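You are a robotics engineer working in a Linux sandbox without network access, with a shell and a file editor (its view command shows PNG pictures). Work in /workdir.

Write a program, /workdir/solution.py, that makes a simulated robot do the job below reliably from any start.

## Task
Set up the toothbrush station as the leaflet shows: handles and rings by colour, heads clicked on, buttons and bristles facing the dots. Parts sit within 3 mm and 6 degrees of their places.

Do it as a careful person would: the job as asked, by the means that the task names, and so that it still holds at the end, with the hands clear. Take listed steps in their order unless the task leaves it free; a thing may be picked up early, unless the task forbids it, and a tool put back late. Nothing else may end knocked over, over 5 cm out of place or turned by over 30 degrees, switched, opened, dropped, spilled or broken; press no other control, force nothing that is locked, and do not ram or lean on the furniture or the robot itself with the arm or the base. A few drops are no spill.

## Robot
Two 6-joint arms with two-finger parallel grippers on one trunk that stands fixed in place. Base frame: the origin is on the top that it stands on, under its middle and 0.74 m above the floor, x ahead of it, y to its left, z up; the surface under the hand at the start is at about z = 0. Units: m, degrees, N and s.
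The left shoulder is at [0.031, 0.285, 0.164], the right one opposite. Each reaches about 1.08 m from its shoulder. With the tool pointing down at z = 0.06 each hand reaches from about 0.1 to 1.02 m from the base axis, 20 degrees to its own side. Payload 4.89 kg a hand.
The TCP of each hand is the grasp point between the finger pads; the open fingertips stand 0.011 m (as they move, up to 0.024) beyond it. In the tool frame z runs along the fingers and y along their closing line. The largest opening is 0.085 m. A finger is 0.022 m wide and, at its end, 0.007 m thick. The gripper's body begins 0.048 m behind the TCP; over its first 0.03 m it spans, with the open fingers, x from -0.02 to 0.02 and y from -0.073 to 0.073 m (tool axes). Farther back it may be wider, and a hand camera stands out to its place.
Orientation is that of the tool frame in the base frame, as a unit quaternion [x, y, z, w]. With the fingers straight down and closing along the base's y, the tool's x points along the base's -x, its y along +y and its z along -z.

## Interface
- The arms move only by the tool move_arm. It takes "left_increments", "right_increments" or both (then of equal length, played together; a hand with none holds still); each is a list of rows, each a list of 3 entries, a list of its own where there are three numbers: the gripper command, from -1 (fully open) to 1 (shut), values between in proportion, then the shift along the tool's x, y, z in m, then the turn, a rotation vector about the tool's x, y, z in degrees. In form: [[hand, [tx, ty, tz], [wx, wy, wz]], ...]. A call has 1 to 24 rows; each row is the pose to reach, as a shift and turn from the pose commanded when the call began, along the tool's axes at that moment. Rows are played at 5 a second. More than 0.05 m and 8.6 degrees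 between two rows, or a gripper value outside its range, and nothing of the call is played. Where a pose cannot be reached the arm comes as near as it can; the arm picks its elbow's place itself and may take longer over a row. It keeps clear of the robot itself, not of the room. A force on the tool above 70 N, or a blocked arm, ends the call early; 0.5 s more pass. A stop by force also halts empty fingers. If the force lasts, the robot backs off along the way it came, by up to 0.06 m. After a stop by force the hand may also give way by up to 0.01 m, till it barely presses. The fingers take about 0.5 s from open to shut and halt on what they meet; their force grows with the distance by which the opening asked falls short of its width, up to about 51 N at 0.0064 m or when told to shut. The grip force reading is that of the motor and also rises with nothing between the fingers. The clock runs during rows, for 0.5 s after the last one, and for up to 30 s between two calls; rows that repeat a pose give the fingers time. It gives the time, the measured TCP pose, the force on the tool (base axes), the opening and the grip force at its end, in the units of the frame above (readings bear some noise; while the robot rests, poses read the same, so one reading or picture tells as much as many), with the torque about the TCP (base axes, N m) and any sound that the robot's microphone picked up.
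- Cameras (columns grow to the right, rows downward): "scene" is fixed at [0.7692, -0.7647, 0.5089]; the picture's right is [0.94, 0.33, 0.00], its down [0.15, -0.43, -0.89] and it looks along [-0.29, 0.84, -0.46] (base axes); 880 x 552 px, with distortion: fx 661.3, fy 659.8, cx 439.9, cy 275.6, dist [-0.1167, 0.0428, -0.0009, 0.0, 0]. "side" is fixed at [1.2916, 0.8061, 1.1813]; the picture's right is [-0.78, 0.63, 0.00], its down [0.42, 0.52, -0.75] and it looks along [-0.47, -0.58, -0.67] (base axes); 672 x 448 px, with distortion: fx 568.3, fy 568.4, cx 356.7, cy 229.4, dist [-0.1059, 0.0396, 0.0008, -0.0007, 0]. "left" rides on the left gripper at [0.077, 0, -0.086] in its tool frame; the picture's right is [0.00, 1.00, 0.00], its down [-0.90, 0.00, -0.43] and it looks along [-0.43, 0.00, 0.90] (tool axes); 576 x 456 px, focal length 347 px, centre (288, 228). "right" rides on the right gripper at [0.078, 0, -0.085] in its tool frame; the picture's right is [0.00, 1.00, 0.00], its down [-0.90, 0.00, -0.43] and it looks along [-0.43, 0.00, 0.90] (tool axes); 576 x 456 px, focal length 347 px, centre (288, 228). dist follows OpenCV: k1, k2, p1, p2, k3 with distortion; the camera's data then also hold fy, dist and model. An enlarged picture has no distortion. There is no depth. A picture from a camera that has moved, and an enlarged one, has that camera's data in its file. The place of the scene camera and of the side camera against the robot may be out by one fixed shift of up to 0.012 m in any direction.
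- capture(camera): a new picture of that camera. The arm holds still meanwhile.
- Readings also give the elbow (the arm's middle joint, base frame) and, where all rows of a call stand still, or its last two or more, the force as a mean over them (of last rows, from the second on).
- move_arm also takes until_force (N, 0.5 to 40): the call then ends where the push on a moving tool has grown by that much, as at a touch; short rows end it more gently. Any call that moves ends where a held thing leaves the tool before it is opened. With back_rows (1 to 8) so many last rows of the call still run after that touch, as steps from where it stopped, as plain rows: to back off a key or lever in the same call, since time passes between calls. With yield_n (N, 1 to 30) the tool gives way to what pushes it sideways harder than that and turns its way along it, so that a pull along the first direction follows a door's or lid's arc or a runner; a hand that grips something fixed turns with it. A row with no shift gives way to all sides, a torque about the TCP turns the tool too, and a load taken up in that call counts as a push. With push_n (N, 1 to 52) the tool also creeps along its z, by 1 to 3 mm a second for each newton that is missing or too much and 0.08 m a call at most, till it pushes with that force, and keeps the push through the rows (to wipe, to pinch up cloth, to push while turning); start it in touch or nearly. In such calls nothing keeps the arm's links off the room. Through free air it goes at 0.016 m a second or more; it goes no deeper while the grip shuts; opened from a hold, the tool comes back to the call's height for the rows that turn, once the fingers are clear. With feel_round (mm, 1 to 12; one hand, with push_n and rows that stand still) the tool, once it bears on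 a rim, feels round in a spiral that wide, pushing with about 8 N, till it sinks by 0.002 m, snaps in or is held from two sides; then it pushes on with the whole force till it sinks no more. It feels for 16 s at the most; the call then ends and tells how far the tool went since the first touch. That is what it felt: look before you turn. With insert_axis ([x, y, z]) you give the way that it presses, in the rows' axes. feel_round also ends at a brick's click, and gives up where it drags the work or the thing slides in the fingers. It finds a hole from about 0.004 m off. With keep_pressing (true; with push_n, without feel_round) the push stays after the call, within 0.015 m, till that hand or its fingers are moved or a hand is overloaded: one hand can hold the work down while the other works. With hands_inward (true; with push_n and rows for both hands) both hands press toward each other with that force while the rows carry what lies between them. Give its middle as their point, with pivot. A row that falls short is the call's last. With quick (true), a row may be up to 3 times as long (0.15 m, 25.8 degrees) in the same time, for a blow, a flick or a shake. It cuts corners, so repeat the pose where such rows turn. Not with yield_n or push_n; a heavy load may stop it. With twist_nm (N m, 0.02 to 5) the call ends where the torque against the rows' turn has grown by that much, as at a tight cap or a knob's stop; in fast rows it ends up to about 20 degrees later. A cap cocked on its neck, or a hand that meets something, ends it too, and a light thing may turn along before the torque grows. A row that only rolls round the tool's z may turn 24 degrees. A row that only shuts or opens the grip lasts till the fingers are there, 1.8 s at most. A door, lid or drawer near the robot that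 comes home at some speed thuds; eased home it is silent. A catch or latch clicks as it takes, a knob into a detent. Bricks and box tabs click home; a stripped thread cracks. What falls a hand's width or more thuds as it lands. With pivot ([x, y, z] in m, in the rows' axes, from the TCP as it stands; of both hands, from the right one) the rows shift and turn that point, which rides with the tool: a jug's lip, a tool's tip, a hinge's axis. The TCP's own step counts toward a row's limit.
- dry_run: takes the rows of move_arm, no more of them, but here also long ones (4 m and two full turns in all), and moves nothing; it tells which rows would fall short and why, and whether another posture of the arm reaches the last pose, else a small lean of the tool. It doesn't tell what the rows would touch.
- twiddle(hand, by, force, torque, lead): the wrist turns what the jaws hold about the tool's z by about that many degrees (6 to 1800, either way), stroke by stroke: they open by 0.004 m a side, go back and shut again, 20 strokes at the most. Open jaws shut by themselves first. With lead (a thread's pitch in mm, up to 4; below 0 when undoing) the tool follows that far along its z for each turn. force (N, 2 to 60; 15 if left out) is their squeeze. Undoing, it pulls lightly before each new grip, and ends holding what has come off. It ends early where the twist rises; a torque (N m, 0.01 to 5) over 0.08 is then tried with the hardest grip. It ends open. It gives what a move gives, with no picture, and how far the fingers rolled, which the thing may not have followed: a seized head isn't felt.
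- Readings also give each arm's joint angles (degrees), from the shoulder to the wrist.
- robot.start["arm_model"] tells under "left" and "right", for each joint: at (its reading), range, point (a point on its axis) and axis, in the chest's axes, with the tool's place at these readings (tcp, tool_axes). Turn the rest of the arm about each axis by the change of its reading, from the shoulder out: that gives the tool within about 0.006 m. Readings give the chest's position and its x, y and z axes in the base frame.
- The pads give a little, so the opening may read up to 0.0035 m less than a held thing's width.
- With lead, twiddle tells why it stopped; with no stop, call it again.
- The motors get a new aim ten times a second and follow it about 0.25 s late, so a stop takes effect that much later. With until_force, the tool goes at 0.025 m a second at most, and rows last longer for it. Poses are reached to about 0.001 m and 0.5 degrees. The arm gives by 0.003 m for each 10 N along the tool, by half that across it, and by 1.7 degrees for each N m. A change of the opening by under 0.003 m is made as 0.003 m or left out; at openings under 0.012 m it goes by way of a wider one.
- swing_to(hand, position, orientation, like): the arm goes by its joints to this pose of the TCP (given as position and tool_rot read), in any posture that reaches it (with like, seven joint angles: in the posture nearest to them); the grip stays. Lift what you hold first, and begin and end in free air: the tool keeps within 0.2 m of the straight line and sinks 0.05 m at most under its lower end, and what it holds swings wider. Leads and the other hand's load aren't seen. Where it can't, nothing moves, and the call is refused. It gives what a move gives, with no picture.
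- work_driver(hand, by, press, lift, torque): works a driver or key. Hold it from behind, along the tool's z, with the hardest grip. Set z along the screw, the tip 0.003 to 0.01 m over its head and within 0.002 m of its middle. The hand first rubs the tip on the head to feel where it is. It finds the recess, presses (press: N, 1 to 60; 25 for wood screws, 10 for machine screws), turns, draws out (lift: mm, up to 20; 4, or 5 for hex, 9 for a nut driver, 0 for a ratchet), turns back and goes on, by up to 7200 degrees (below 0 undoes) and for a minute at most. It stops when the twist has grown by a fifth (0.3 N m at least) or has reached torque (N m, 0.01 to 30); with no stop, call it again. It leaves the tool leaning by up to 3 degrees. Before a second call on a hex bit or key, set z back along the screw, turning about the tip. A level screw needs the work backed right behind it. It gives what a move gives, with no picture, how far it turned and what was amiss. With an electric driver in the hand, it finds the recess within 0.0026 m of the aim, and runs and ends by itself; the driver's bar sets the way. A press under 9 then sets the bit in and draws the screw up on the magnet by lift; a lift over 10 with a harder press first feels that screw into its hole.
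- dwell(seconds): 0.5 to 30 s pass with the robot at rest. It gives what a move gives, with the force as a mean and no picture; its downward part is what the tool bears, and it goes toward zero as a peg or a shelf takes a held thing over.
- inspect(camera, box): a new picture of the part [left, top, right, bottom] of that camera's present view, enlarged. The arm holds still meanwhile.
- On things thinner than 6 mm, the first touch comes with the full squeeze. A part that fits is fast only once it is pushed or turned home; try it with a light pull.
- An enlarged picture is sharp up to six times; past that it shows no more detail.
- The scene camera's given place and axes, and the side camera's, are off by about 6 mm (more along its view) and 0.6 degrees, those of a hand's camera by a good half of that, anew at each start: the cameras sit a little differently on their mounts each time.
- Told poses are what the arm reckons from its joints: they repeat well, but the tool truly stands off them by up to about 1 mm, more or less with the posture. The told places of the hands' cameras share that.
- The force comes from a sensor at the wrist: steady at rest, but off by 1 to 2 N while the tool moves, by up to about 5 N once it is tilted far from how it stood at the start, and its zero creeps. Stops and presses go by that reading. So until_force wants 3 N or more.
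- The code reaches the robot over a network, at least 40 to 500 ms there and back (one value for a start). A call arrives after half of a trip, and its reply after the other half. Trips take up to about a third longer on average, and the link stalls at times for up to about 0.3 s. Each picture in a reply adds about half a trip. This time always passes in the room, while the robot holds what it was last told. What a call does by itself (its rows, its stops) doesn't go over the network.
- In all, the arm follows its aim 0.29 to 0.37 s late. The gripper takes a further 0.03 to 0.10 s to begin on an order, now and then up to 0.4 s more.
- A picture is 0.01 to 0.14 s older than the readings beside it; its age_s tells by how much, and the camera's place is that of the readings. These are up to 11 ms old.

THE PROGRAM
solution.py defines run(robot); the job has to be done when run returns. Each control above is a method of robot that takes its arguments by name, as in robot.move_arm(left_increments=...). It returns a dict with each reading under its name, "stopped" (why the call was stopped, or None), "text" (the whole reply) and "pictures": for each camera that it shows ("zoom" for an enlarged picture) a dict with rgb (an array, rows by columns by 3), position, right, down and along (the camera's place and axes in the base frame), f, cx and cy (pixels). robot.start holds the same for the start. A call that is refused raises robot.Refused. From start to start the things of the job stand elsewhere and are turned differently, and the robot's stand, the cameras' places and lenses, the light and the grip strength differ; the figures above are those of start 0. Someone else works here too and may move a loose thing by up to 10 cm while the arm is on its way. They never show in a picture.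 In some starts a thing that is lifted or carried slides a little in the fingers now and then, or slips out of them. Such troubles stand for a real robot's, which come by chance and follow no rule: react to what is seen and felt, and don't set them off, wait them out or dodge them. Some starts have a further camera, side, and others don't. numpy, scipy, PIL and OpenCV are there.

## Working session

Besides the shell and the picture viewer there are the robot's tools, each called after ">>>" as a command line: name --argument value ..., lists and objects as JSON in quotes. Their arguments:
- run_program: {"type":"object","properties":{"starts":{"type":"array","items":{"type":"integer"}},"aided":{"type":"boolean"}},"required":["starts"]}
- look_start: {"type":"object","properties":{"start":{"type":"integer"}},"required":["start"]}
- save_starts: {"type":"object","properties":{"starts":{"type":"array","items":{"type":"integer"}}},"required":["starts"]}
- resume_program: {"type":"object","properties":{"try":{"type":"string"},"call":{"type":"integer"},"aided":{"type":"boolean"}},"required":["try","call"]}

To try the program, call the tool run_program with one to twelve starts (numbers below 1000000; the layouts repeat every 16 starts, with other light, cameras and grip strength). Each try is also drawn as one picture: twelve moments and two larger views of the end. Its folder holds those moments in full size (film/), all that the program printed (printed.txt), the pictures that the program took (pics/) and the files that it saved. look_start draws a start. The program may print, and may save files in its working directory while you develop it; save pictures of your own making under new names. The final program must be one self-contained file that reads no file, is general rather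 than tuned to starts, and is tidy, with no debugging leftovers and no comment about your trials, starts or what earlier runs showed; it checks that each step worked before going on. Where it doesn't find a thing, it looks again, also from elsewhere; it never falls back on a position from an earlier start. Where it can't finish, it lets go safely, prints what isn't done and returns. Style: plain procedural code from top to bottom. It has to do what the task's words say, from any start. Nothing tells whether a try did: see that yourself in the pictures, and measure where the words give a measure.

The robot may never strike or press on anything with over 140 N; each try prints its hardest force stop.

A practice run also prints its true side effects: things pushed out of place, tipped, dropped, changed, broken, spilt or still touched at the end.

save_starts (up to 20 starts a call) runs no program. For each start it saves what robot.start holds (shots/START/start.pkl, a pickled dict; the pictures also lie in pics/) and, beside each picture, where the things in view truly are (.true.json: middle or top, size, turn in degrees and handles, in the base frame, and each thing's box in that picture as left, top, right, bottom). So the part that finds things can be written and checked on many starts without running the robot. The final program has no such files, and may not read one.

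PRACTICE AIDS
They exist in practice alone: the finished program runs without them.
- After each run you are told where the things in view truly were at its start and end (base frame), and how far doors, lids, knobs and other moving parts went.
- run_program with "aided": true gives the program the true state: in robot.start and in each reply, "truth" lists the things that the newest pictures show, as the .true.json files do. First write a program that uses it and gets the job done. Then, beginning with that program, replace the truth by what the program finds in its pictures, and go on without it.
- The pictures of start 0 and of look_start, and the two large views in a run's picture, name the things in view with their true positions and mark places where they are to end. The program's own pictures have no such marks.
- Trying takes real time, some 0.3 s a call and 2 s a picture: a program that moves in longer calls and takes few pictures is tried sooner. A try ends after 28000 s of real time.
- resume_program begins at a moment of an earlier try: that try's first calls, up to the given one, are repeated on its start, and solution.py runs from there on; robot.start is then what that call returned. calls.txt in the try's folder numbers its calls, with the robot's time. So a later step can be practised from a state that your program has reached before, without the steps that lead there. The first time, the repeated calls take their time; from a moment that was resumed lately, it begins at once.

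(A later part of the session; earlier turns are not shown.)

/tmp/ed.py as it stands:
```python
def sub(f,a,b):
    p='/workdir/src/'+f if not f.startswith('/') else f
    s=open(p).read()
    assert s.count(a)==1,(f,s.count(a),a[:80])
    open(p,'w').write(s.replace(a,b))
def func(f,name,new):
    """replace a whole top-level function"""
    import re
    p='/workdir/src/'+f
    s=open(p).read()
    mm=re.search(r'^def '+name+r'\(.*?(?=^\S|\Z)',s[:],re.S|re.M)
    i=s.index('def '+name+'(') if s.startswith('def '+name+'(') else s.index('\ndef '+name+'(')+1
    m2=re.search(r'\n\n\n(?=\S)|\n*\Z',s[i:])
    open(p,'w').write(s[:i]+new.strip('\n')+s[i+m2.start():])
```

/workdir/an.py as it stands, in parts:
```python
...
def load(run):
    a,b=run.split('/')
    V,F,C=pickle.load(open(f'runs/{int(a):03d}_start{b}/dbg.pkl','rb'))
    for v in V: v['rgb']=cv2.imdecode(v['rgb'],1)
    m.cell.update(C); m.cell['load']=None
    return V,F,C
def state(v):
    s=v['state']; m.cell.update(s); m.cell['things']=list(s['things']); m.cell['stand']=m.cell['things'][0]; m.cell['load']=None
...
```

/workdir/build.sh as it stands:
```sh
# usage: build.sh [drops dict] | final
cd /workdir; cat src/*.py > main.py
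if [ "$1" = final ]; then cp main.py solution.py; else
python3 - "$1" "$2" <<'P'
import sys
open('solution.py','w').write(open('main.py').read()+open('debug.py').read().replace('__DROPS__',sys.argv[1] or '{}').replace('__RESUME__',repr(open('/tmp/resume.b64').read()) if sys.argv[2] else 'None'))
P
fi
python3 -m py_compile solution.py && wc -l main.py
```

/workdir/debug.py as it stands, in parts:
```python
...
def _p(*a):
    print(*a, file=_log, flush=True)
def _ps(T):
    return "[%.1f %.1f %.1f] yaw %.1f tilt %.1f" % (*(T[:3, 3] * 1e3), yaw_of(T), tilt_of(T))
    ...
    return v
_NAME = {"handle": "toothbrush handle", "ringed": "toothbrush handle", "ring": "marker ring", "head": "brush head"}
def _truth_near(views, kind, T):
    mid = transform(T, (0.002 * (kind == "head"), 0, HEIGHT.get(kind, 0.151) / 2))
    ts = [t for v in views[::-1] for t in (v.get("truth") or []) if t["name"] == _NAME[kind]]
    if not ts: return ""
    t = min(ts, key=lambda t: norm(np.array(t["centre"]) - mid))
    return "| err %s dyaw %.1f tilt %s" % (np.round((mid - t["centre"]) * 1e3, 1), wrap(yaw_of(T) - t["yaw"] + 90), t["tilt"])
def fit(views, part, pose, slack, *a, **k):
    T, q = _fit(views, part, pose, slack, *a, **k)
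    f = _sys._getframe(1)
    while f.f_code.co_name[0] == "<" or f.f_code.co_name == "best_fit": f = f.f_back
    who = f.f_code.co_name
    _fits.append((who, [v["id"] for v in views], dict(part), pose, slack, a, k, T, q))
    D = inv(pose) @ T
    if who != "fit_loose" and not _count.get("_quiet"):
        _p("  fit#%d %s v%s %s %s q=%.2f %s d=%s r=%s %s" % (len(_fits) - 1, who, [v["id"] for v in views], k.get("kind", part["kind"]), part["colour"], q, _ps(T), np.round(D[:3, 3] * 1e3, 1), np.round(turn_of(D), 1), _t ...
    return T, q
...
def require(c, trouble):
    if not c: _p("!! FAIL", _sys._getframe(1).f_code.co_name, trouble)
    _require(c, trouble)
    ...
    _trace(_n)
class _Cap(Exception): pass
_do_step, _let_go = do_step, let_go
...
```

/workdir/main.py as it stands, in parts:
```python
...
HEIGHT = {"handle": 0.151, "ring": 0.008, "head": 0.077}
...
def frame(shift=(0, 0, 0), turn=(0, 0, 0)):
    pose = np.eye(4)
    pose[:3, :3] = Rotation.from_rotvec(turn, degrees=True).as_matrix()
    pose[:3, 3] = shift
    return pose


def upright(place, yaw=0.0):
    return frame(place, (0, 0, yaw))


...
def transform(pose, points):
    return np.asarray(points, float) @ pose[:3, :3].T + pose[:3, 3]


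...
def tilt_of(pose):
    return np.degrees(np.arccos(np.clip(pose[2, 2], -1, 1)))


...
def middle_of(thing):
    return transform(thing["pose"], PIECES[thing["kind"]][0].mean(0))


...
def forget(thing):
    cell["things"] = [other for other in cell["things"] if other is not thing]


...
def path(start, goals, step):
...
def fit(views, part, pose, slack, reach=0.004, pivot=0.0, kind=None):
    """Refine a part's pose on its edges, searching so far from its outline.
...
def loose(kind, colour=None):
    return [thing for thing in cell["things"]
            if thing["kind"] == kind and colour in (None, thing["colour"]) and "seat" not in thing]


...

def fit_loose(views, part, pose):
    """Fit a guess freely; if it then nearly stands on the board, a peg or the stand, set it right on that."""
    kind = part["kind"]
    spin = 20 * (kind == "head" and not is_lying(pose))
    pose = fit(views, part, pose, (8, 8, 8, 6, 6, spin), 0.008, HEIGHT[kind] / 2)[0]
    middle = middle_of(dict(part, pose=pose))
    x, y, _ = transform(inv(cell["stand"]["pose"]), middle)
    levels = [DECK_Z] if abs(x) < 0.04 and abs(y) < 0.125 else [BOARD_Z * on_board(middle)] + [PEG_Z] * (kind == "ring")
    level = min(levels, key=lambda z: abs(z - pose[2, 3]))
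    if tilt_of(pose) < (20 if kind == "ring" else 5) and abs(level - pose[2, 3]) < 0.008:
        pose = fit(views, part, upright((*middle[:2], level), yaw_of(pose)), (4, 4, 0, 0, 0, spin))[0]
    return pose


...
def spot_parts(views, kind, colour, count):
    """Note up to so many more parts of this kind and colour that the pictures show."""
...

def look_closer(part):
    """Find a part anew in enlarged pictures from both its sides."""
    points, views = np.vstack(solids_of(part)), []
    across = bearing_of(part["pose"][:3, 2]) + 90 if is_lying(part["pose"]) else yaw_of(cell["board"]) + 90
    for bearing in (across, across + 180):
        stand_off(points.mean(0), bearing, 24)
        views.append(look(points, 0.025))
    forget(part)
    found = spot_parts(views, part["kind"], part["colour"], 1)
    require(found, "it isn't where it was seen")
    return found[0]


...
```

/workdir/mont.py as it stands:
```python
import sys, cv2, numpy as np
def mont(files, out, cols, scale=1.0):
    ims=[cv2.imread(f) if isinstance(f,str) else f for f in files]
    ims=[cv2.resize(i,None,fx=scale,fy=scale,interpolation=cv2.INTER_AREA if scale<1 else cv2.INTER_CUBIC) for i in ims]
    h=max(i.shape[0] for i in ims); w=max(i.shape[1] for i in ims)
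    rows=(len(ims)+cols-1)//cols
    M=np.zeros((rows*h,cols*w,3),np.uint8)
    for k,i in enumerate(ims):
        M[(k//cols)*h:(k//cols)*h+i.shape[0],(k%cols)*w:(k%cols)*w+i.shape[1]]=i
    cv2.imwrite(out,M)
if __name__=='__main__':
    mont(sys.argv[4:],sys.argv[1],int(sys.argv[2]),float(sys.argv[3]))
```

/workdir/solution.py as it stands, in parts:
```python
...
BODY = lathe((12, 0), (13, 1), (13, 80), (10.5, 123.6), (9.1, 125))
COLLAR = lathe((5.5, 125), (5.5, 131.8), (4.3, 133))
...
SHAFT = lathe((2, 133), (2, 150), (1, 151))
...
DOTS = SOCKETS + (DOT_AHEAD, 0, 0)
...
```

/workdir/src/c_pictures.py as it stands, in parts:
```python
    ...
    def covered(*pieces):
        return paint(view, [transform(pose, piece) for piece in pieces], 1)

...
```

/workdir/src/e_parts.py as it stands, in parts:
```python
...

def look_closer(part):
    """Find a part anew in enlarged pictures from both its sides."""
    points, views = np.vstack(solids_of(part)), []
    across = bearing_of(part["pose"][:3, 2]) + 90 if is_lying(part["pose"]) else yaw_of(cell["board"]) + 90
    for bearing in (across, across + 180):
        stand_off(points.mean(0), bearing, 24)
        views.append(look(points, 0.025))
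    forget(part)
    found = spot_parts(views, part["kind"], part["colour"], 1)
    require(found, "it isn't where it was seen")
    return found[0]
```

```bash
cd /workdir; cp -r src /tmp/src_0710; cat > /tmp/t2.py <<'P'
import sys; sys.path.insert(0,'/workdir')
from an import *
import glob,re,collections,time
WHO=sys.argv[1]; KIND=sys.argv[2]
name={'handle':'toothbrush handle','ring':'marker ring','head':'brush head'}[KIND]
for d in sorted(glob.glob('runs/01[4567]_*')+glob.glob('runs/02[012]_*')):
    run=re.sub(r'runs/0*(\d+)_start',r'\1/',d)
    try: V,F,C=load(run)
    except Exception as e: continue
    seen=set(); n=0
    for who,vs,part,p0,slack,a,k,T,q in F:
        if who!='fit_loose' or part['kind']!=KIND or V[vs[0]]['who']!=WHO or (tuple(vs),part['colour']) in seen: continue
        seen.add((tuple(vs),part['colour'])); n+=1
        if n>int(sys.argv[3]): break
        views=[V[j] for j in vs]; state(views[-1]); 
        for v in views: v['maps']={}
        if WHO=='look_closer':
            c=[t for t in m.loose(KIND,part['colour'])]
            if c: m.forget(min(c,key=lambda t:np.linalg.norm(t['pose'][:3,3]-T[:3,3])))
        else:
            for t in m.loose(KIND): m.forget(t)
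        t0=time.time(); got=m.spot_parts(views,KIND,part['colour'],1)
        if not got: print(run,vs,part['colour'],'none'); continue
        T=got[0]['pose']; mid=m.transform(T,(0,0,m.HEIGHT[KIND]/2))
        ts=[t for v in views for t in (v.get('truth') or []) if t['name']==name]
        t=min(ts,key=lambda t:np.linalg.norm(t['centre']-mid)); e=(mid-t['centre'])*1e3
        tl=m.tilt_of(T); bad=np.linalg.norm(e)>2.5 or abs(min(tl,180-tl)-min(t['tilt'],180-t['tilt']))>8
        if bad or WHO=='look_closer': print(run,vs,part['colour'],'err',np.round(e,1),'tilt %.0f true %s'%(tl,t['tilt']),'BAD'*int(bad),'%.1fs'%(time.time()-t0),flush=True)
        else: print('.',end='',flush=True)
P
python3 /tmp/t2.py look_closer ring 4 > /tmp/base_lc.txt; cat /tmp/base_lc.txt
```

```text
15/10 [65, 66] purple err [-0.4  0.3  0. ] tilt 0 true 0  0.1s
15/10 [75, 76] purple err [0.2 0.5 0. ] tilt 0 true 0  0.1s
15/10 [95, 96] pink err [ 0.  -0.1  0. ] tilt 0 true 0  0.1s
15/5 [69, 70] purple err [0.2 0.1 0. ] tilt 0 true 0  0.1s
15/7 [60, 61] teal err [-0.7 -1.4  0. ] tilt 0 true 0  0.1s
15/8 [68, 69] purple err [-1.1  0.8  0. ] tilt 0 true 180  0.1s
15/8 [78, 79] purple err [-1.1  0.7  0. ] tilt 0 true 180  0.1s
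16/12 [78, 79] teal err [ 0.2 -0.4  1. ] tilt 0 true 47 BAD 0.1s
16/14 [58, 59] pink err [0.7 0.1 0. ] tilt 0 true 0  0.1s
16/14 [73, 74] teal err [ 0.2 -0.2  0. ] tilt 0 true 0  0.1s
16/16 [76, 77] purple err [0.4 0.8 0. ] tilt 0 true 180  0.1s
16/16 [96, 97] pink err [-0.   0.9  0. ] tilt 0 true 0  0.1s
16/17 [64, 65] pink err [-0.5 -0.4  0. ] tilt 0 true 0  0.1s
16/17 [77, 78] pink err [-0.4 -0.4  0. ] tilt 0 true 0  0.1s
16/17 [90, 91] pink err [-0.2 -0.6 -0. ] tilt 0 true 0  0.1s
16/17 [103, 104] pink err [-0.4 -0.5  0. ] tilt 0 true 0  0.1s
16/18 [45, 46] yellow err [-1.5 -0.1  0. ] tilt 0 true 0  0.1s
16/18 [60, 61] yellow err [-0.9 -0.6  0. ] tilt 0 true 0  0.1s
17/18 [85, 86] purple err [-1.5  0.1  0. ] tilt 0 true 0  0.1s
17/18 [97, 98] yellow err [-1.  -0.4  0. ] tilt 0 true 7  0.1s
17/18 [117, 118] teal err [-1.  -0.2  0. ] tilt 0 true 0  0.1s
17/19 [85, 86] teal err [0.7 0.3 0. ] tilt 0 true 0  0.1s
17/21 [54, 55] yellow err [ 0.7 -0.3  1. ] tilt 0 true 45 BAD 0.1s
17/21 [63, 64] yellow err [ 0.8 -0.5  1. ] tilt 0 true 45 BAD 0.1s
17/21 [72, 73] yellow err [ 0.8 -0.5  1. ] tilt 0 true 45 BAD 0.1s
17/21 [81, 82] yellow err [ 0.9 -0.4  1. ] tilt 0 true 45 BAD 0.1s
17/22 [52, 53] yellow err [ 1.8 -0.4  0. ] tilt 0 true 0  0.1s
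17/22 [67, 68] pink err [ 0.8 -1.1  0. ] tilt 0 true 0  0.1s
17/23 [53, 54] yellow err [0.8 0.1 0. ] tilt 0 true 0  0.1s
17/23 [62, 63] yellow err [ 0.5 -0.4  0. ] tilt 0 true 0  0.1s
17/23 [71, 72] yellow err [ 0.9 -0.4  0. ] tilt 0 true 0  0.1s
17/23 [79, 80] yellow err [ 0.7 -0.7  0. ] tilt 0 true 0  0.1s
17/24 [53, 54] yellow err [-0.4 -0.5  0. ] tilt 0 true 180  0.1s
20/23 [6, 7] yellow err [ 0.8 -0.8  0. ] tilt 0 true 0  0.1s
20/23 [14, 15] yellow err [ 1.  -0.6  0. ] tilt 0 true 0  0.1s
20/23 [22, 23] yellow err [ 0.8 -0.8  0. ] tilt 0 true 0  0.1s
20/23 [30, 31] yellow err [ 0.9 -0.6  0. ] tilt 0 true 0  0.1s
21/23 [6, 7] yellow err [ 0.6 -0.1  0. ] tilt 0 true 0  0.1s
22/21 [6, 7] yellow err [ 0.9 -0.3  1. ] tilt 0 true 45 BAD 0.1s
22/21 [9, 10] yellow err [ 0.7 -0.5  1. ] tilt 0 true 45 BAD 0.1s
22/21 [12, 13] yellow err [ 0.8 -0.6  1. ] tilt 0 true 45 BAD 0.1s
22/21 [15, 16] yellow err [ 0.8 -0.5  1. ] tilt 0 true 45 BAD 0.1s
```

```bash
cd /workdir; cat > /tmp/t3.py <<'P'
import sys; sys.path.insert(0,'/workdir')
from an import *
import glob,re,collections,time
from itertools import product
name='marker ring'; KIND='ring'
for d in sorted(glob.glob('runs/01[4567]_*')+glob.glob('runs/02[012]_*')):
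    run=re.sub(r'runs/0*(\d+)_start',r'\1/',d)
    try: V,F,C=load(run)
    except Exception as e: continue
    seen=set(); n=0
    for who,vs,part,p0,slack,a,k,T,q in F:
        if who!='fit_loose' or part['kind']!=KIND or V[vs[0]]['who']!='look_closer' or (tuple(vs),part['colour']) in seen: continue
        seen.add((tuple(vs),part['colour'])); n+=1
        if n>2 and run!='20/23': break
        views=[V[j] for j in vs]; state(views[-1]); 
        for v in views: v['maps']={}
        c=[t for t in m.loose(KIND,part['colour'])]
        if c: m.forget(min(c,key=lambda t:np.linalg.norm(t['pose'][:3,3]-T[:3,3])))
        t0=time.time(); got=m.spot_parts(views,KIND,part['colour'],1)
        if not got: print(run,vs,part['colour'],'none'); continue
        part=got[0]; T=part['pose']; mid=m.middle_of(part)
        ts=[t for v in views for t in (v.get('truth') or []) if t['name']==name]
        t=min(ts,key=lambda t:np.linalg.norm(t['centre']-mid))
        T0,q0=m.fit(views,part,T,(4,4,4,6,6,0),0.003,0.004)
        gs=[m.upright(mid,turn)@m.frame(turn=(0,lean,0))@m.frame((0,0,-0.004)) for turn,lean in product(range(0,360,45),(45,))]
        fs=[m.fit(views,part,g,(4,4,4,15,15,0),0.003,0.004) for g in gs]
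        T1,q1=max(fs,key=lambda f:f[1])
        e0=(m.transform(T0,(0,0,.004))-t['centre'])*1e3; e1=(m.transform(T1,(0,0,.004))-t['centre'])*1e3
        print(run,vs,'true %3s | had %3.0f q %.2f tilt %3.0f'%(t['tilt'],m.tilt_of(T),q0,m.tilt_of(T0)),np.round(e0,1),'| slanted q %.2f tilt %3.0f'%(q1,m.tilt_of(T1)),np.round(e1,1),'%.1fs'%(time.time()-t0),flush=True)
P
python3 /tmp/t3.py
```

```text
15/10 [65, 66] true   0 | had   0 q 0.83 tilt   6 [-0.3  0.2 -0.9] | slanted q 0.58 tilt  38 [-0.5  0.2 -1. ] 0.3s
15/10 [75, 76] true   0 | had   0 q 0.82 tilt   5 [ 0.3  0.5 -1.2] | slanted q 0.59 tilt  38 [ 0.1  0.4 -1.4] 0.3s
15/5 [69, 70] true   0 | had   0 q 0.80 tilt   6 [ 0.3  0.1 -0.4] | slanted q 0.60 tilt  37 [ 0.1 -0.1 -0.8] 0.3s
15/7 [60, 61] true   0 | had   0 q 0.89 tilt   2 [-0.7 -1.4 -0.1] | slanted q 0.64 tilt  22 [-0.7 -1.4 -0.1] 0.3s
15/8 [68, 69] true 180 | had   0 q 0.78 tilt   5 [-1.1  0.9 -1.1] | slanted q 0.60 tilt  37 [-0.9  0.9 -0.8] 0.3s
15/8 [78, 79] true 180 | had   0 q 0.84 tilt   5 [-1.1  0.7 -0.9] | slanted q 0.60 tilt  43 [-1.1  0.7 -0.8] 0.3s
16/12 [78, 79] true  47 | had   0 q 0.61 tilt   5 [ 0.3  0.5 -1.1] | slanted q 0.96 tilt  48 [ 0.3 -0.2  0.2] 0.3s
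16/14 [58, 59] true   0 | had   0 q 0.89 tilt   1 [ 0.7  0.1 -0.8] | slanted q 0.89 tilt   2 [ 0.7  0.1 -0.8] 0.3s
16/14 [73, 74] true   0 | had   0 q 0.89 tilt   4 [ 0.3 -0.2 -1.1] | slanted q 0.63 tilt  24 [ 0.2 -0.1 -1. ] 0.3s
16/16 [76, 77] true 180 | had   0 q 0.78 tilt   6 [ 0.6  0.8 -0.9] | slanted q 0.57 tilt  43 [ 0.2  0.8 -0.8] 0.3s
16/16 [96, 97] true   0 | had   0 q 0.88 tilt   1 [-0.   1.  -0.4] | slanted q 0.56 tilt  45 [-0.   0.5  0.6] 0.3s
16/17 [64, 65] true   0 | had   0 q 0.85 tilt   5 [-0.3 -0.4 -0.8] | slanted q 0.82 tilt   7 [-0.4 -0.3 -0.8] 0.3s
16/17 [77, 78] true   0 | had   0 q 0.80 tilt   6 [-0.3 -0.4 -0.7] | slanted q 0.78 tilt  10 [-0.4 -0.4 -0.7] 0.3s
16/18 [45, 46] true   0 | had   0 q 0.91 tilt   0 [-1.4 -0.2  0.4] | slanted q 0.91 tilt   2 [-1.4 -0.2  0.4] 0.3s
16/18 [60, 61] true   0 | had   0 q 0.94 tilt   0 [-0.9 -0.6 -0.2] | slanted q 0.73 tilt  10 [-0.9 -0.6 -0.2] 0.3s
17/18 [85, 86] true   0 | had   0 q 0.88 tilt   3 [-1.5  0.1  0.1] | slanted q 0.64 tilt  23 [-1.4  0.   0.2] 0.3s
17/18 [97, 98] true   7 | had   0 q 0.95 tilt   4 [-1.  -0.3 -0.2] | slanted q 0.69 tilt  11 [-1.1 -0.4 -0.3] 0.3s
17/19 [85, 86] true   0 | had   0 q 0.88 tilt   4 [ 0.7  0.3 -0.7] | slanted q 0.65 tilt  25 [ 0.8  0.3 -0.7] 0.3s
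17/21 [54, 55] true  45 | had   0 q 0.61 tilt  12 [ 0.5 -0.  -0. ] | slanted q 0.97 tilt  45 [ 0.4  0.  -0.1] 0.3s
17/21 [63, 64] true  45 | had   0 q 0.62 tilt  11 [ 0.6 -0.1 -0.6] | slanted q 0.99 tilt  44 [ 0.5 -0.1 -0.7] 0.3s
17/22 [52, 53] true   0 | had   0 q 0.92 tilt   1 [ 1.8 -0.5 -1. ] | slanted q 0.64 tilt  15 [ 1.8 -0.5 -1. ] 0.3s
17/22 [67, 68] true   0 | had   0 q 0.95 tilt   0 [ 0.8 -1.1 -0.7] | slanted q 0.81 tilt   6 [ 0.8 -1.1 -0.7] 0.3s
17/23 [53, 54] true   0 | had   0 q 0.91 tilt   1 [ 0.8  0.2 -0.5] | slanted q 0.63 tilt  20 [ 0.7  0.2 -0.5] 0.3s
17/23 [62, 63] true   0 | had   0 q 0.79 tilt   0 [ 0.5 -0.3 -0.2] | slanted q 0.65 tilt  16 [ 0.6 -0.2 -0.2] 0.3s
17/24 [53, 54] true 180 | had   0 q 0.63 tilt   3 [-0.4 -0.1 -0.9] | slanted q 0.68 tilt  15 [-0.1 -0.2 -0.7] 0.4s
20/23 [6, 7] true   0 | had   0 q 0.94 tilt   2 [ 0.8 -0.8 -0.4] | slanted q 0.66 tilt  13 [ 0.8 -0.8 -0.3] 0.3s
20/23 [14, 15] true   0 | had   0 q 0.91 tilt   3 [ 1.  -0.6 -0.6] | slanted q 0.61 tilt  22 [ 0.9 -0.6 -0.6] 0.3s
20/23 [22, 23] true   0 | had   0 q 0.92 tilt   2 [ 0.8 -0.8 -0.9] | slanted q 0.85 tilt   6 [ 0.8 -0.8 -0.9] 0.3s
20/23 [30, 31] true   0 | had   0 q 0.93 tilt   1 [ 0.9 -0.6 -0.7] | slanted q 0.86 tilt   5 [ 0.9 -0.6 -0.7] 0.3s
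20/23 [38, 39] true   0 | had   0 q 0.91 tilt   1 [ 0.7 -0.6 -0.5] | slanted q 0.63 tilt  20 [ 0.5 -0.6 -0.6] 0.3s
20/23 [40, 41] true  90 | had  65 q 0.54 tilt  66 [ 1.  -0.8 -0.6] | slanted q 0.61 tilt  75 [ 0.2 -0.3 -0.7] 0.3s
20/23 [43, 44] true  90 | had  81 q 0.60 tilt  81 [ 0.4 -0.2 -0.2] | slanted q 0.97 tilt  90 [ 0.6 -0.2 -0.3] 0.2s
20/23 [47, 48] true   0 | had   0 q 0.92 tilt   0 [ 0.1 -0.7 -0.6] | slanted q 0.63 tilt  16 [ 0.1 -0.7 -0.6] 0.3s
21/23 [6, 7] true   0 | had   0 q 0.71 tilt   0 [ 0.6  0.1 -0.6] | slanted q 0.60 tilt  27 [ 0.5  0.1 -0.5] 0.3s
22/21 [6, 7] true  45 | had   0 q 0.60 tilt  11 [ 0.7  0.  -0.2] | slanted q 0.99 tilt  44 [ 0.6  0.1 -0.2] 0.3s
22/21 [9, 10] true  45 | had   0 q 0.69 tilt   8 [ 0.5 -0.1 -0.5] | slanted q 0.99 tilt  44 [ 0.5 -0.1 -0.4] 0.3s
```

```bash
cd /workdir; python3 - <<'P'
import sys; sys.path.insert(0,'/tmp')
from ed import *
sub('e_parts.py','''def look_closer(part):''','''def measure_lean(views, ring):
    """A ring's patch is nearly round however it leans, so its edges have to tell."""
    half = HEIGHT["ring"] / 2
    leaning = [upright(middle_of(ring), turn) @ frame(turn=(0, lean, 0)) @ frame((0, 0, -half))
               for turn, lean in product(range(0, 360, 30), (45, 80))]
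    fits = [fit(views, ring, guess, (4, 4, 4, 15, 15, 0), 0.003, half) for guess in [ring["pose"], *leaning]]
    pose, quality = max(fits, key=lambda found: found[1])
    if quality > fits[0][1] + 0.15:
        ring["pose"] = pose


def look_closer(part):''')
sub('e_parts.py','''    require(found, "it isn't where it was seen")
    return found[0]''','''    require(found, "it isn't where it was seen")
    if part["kind"] == "ring":
        measure_lean(views, found[0])
    return found[0]''')
s=open('debug.py').read()
s=s.replace('if who != "fit_loose" and','if who not in ("fit_loose", "measure_lean") and')
s=s.replace('class _Cap(Exception)','''_measure_lean = measure_lean
def measure_lean(views, ring):
    _measure_lean(views, ring); _p("  lean", _ps(ring["pose"]), _truth_near(views, "ring", ring["pose"]))
class _Cap(Exception)''')
open('debug.py','w').write(s)
P
bash build.sh '{}' 1
sed -e 's/        T=got\[0\]/        m.measure_lean(views,got[0]); T=got[0]/' /tmp/t2.py > /tmp/t2b.py; python3 /tmp/t2b.py look_closer ring 8 | grep -v "tilt 0 true 0 \|tilt 0 true 180 "
```

```text
1491 main.py
16/12 [78, 79] teal err [ 0.3 -0.1  0.3] tilt 48 true 47  0.8s
17/18 [97, 98] yellow err [-1.  -0.4  0. ] tilt 0 true 7  0.7s
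17/21 [54, 55] yellow err [ 0.5  0.  -0.1] tilt 44 true 45  0.7s
17/21 [63, 64] yellow err [ 0.5 -0.1 -0.7] tilt 45 true 45  0.7s
17/21 [72, 73] yellow err [ 0.6 -0.2 -0.5] tilt 44 true 45  0.7s
17/21 [81, 82] yellow err [ 0.6 -0.1 -0.5] tilt 44 true 45  0.8s
17/21 [90, 91] yellow err [ 0.6 -0.1 -0.2] tilt 44 true 45  0.8s
17/21 [99, 100] yellow err [ 0.5 -0.2 -0.5] tilt 44 true 45  0.8s
17/21 [108, 109] yellow err [ 0.5 -0.2 -0.6] tilt 44 true 45  0.8s
20/23 [40, 41] yellow err [ 0.5 -0.5 -0.2] tilt 89 true 90  0.7s
20/23 [43, 44] yellow err [ 0.6 -0.2 -0.3] tilt 90 true 90  0.6s
22/21 [6, 7] yellow err [ 0.6  0.1 -0.2] tilt 44 true 45  0.7s
22/21 [9, 10] yellow err [ 0.5 -0.1 -0.4] tilt 44 true 45  0.7s
22/21 [12, 13] yellow err [ 0.6 -0.1 -0.5] tilt 44 true 45  0.7s
22/21 [15, 16] yellow err [ 0.6 -0.3 -0.6] tilt 44 true 45  0.7s
22/21 [18, 19] yellow err [ 0.5 -0.3 -0.4] tilt 44 true 45  0.7s
22/21 [21, 22] yellow err [ 0.6 -0.4 -0.5] tilt 44 true 45  0.7s
22/21 [30, 31] yellow err [ 0.5 -0.6 -0.5] tilt 44 true 45  0.7s
22/21 [33, 34] yellow err [ 0.4 -0.4 -0.3] tilt 44 true 45  0.7s
```

>>> resume_program --try "017_start21" --call 214 --aided true

```text
start 21: the program ran to its end; ended at 575 s after 60 calls; force stops 0; side effects: none; picture: runs/023_start21/film.png
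truly, at the start (base frame, m): charging stand middle [0.542, -0.086, 0.025], turned 91.0 degrees; toothbrush handle middle [0.55, -0.375, 0.084], turned 116.0 degrees; marker ring middle [0.397, -0.116, 0.018], turned 91.0 degrees; toothbrush handle middle [0.44, -0.377, 0.084], turned 51.0 degrees; marker ring middle [0.396, -0.004, 0.018], turned 91.0 degrees; toothbrush handle middle [0.549, -0.3, 0.084], turned 91.0 degrees; marker ring middle [0.398, -0.172, 0.018], turned 91.0 degrees; toothbrush handle middle [0.439, -0.302, 0.084], turned 146.0 degrees; marker ring middle [0.396, -0.06, 0.018], turned 91.0 degrees; brush head middle [0.561, 0.115, 0.047], turned 91.0 degrees; brush head middle [0.561, 0.19, 0.047], turned 91.0 degrees; brush head middle [0.461, 0.114, 0.047], turned 91.0 degrees; brush head middle [0.461, 0.189, 0.047], turned 91.0 degrees; blue work board middle [0.512, -0.086, 0.01], turned 91.0 degrees; leaflet middle [0.202, -0.104, 0.133], turned 90.0 degrees; peg middle [0.425, 0.4, 0.008], turned 80.0 degrees
truly, at the end (base frame, m): charging stand middle [0.542, -0.086, 0.025], turned 91.0 degrees; toothbrush handle middle [0.537, -0.175, 0.1], turned 91.0 degrees; marker ring middle [0.397, -0.116, 0.018], turned 91.0 degrees; toothbrush handle middle [0.537, -0.117, 0.1], turned 92.0 degrees; marker ring middle [0.396, -0.004, 0.018], turned 91.0 degrees; toothbrush handle middle [0.536, -0.056, 0.1], turned 91.0 degrees; marker ring middle [0.536, -0.056, 0.153], turned 23.0 degrees; toothbrush handle middle [0.535, 0.005, 0.1], turned 91.0 degrees; marker ring middle [0.535, 0.004, 0.153], turned 91.0 degrees; brush head middle [0.561, 0.115, 0.047], turned 91.0 degrees; brush head middle [0.561, 0.19, 0.047], turned 91.0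 degrees; brush head middle [0.461, 0.114, 0.047], turned 91.0 degrees; brush head middle [0.461, 0.189, 0.047], turned 91.0 degrees; blue work board middle [0.512, -0.086, 0.01], turned 91.0 degrees; peg middle [0.425, 0.4, 0.008], turned 80.0 degrees; peg tray middle [0.31, 0.41, 0.015], turned 90.0 degrees
PRACTICE CAP
```

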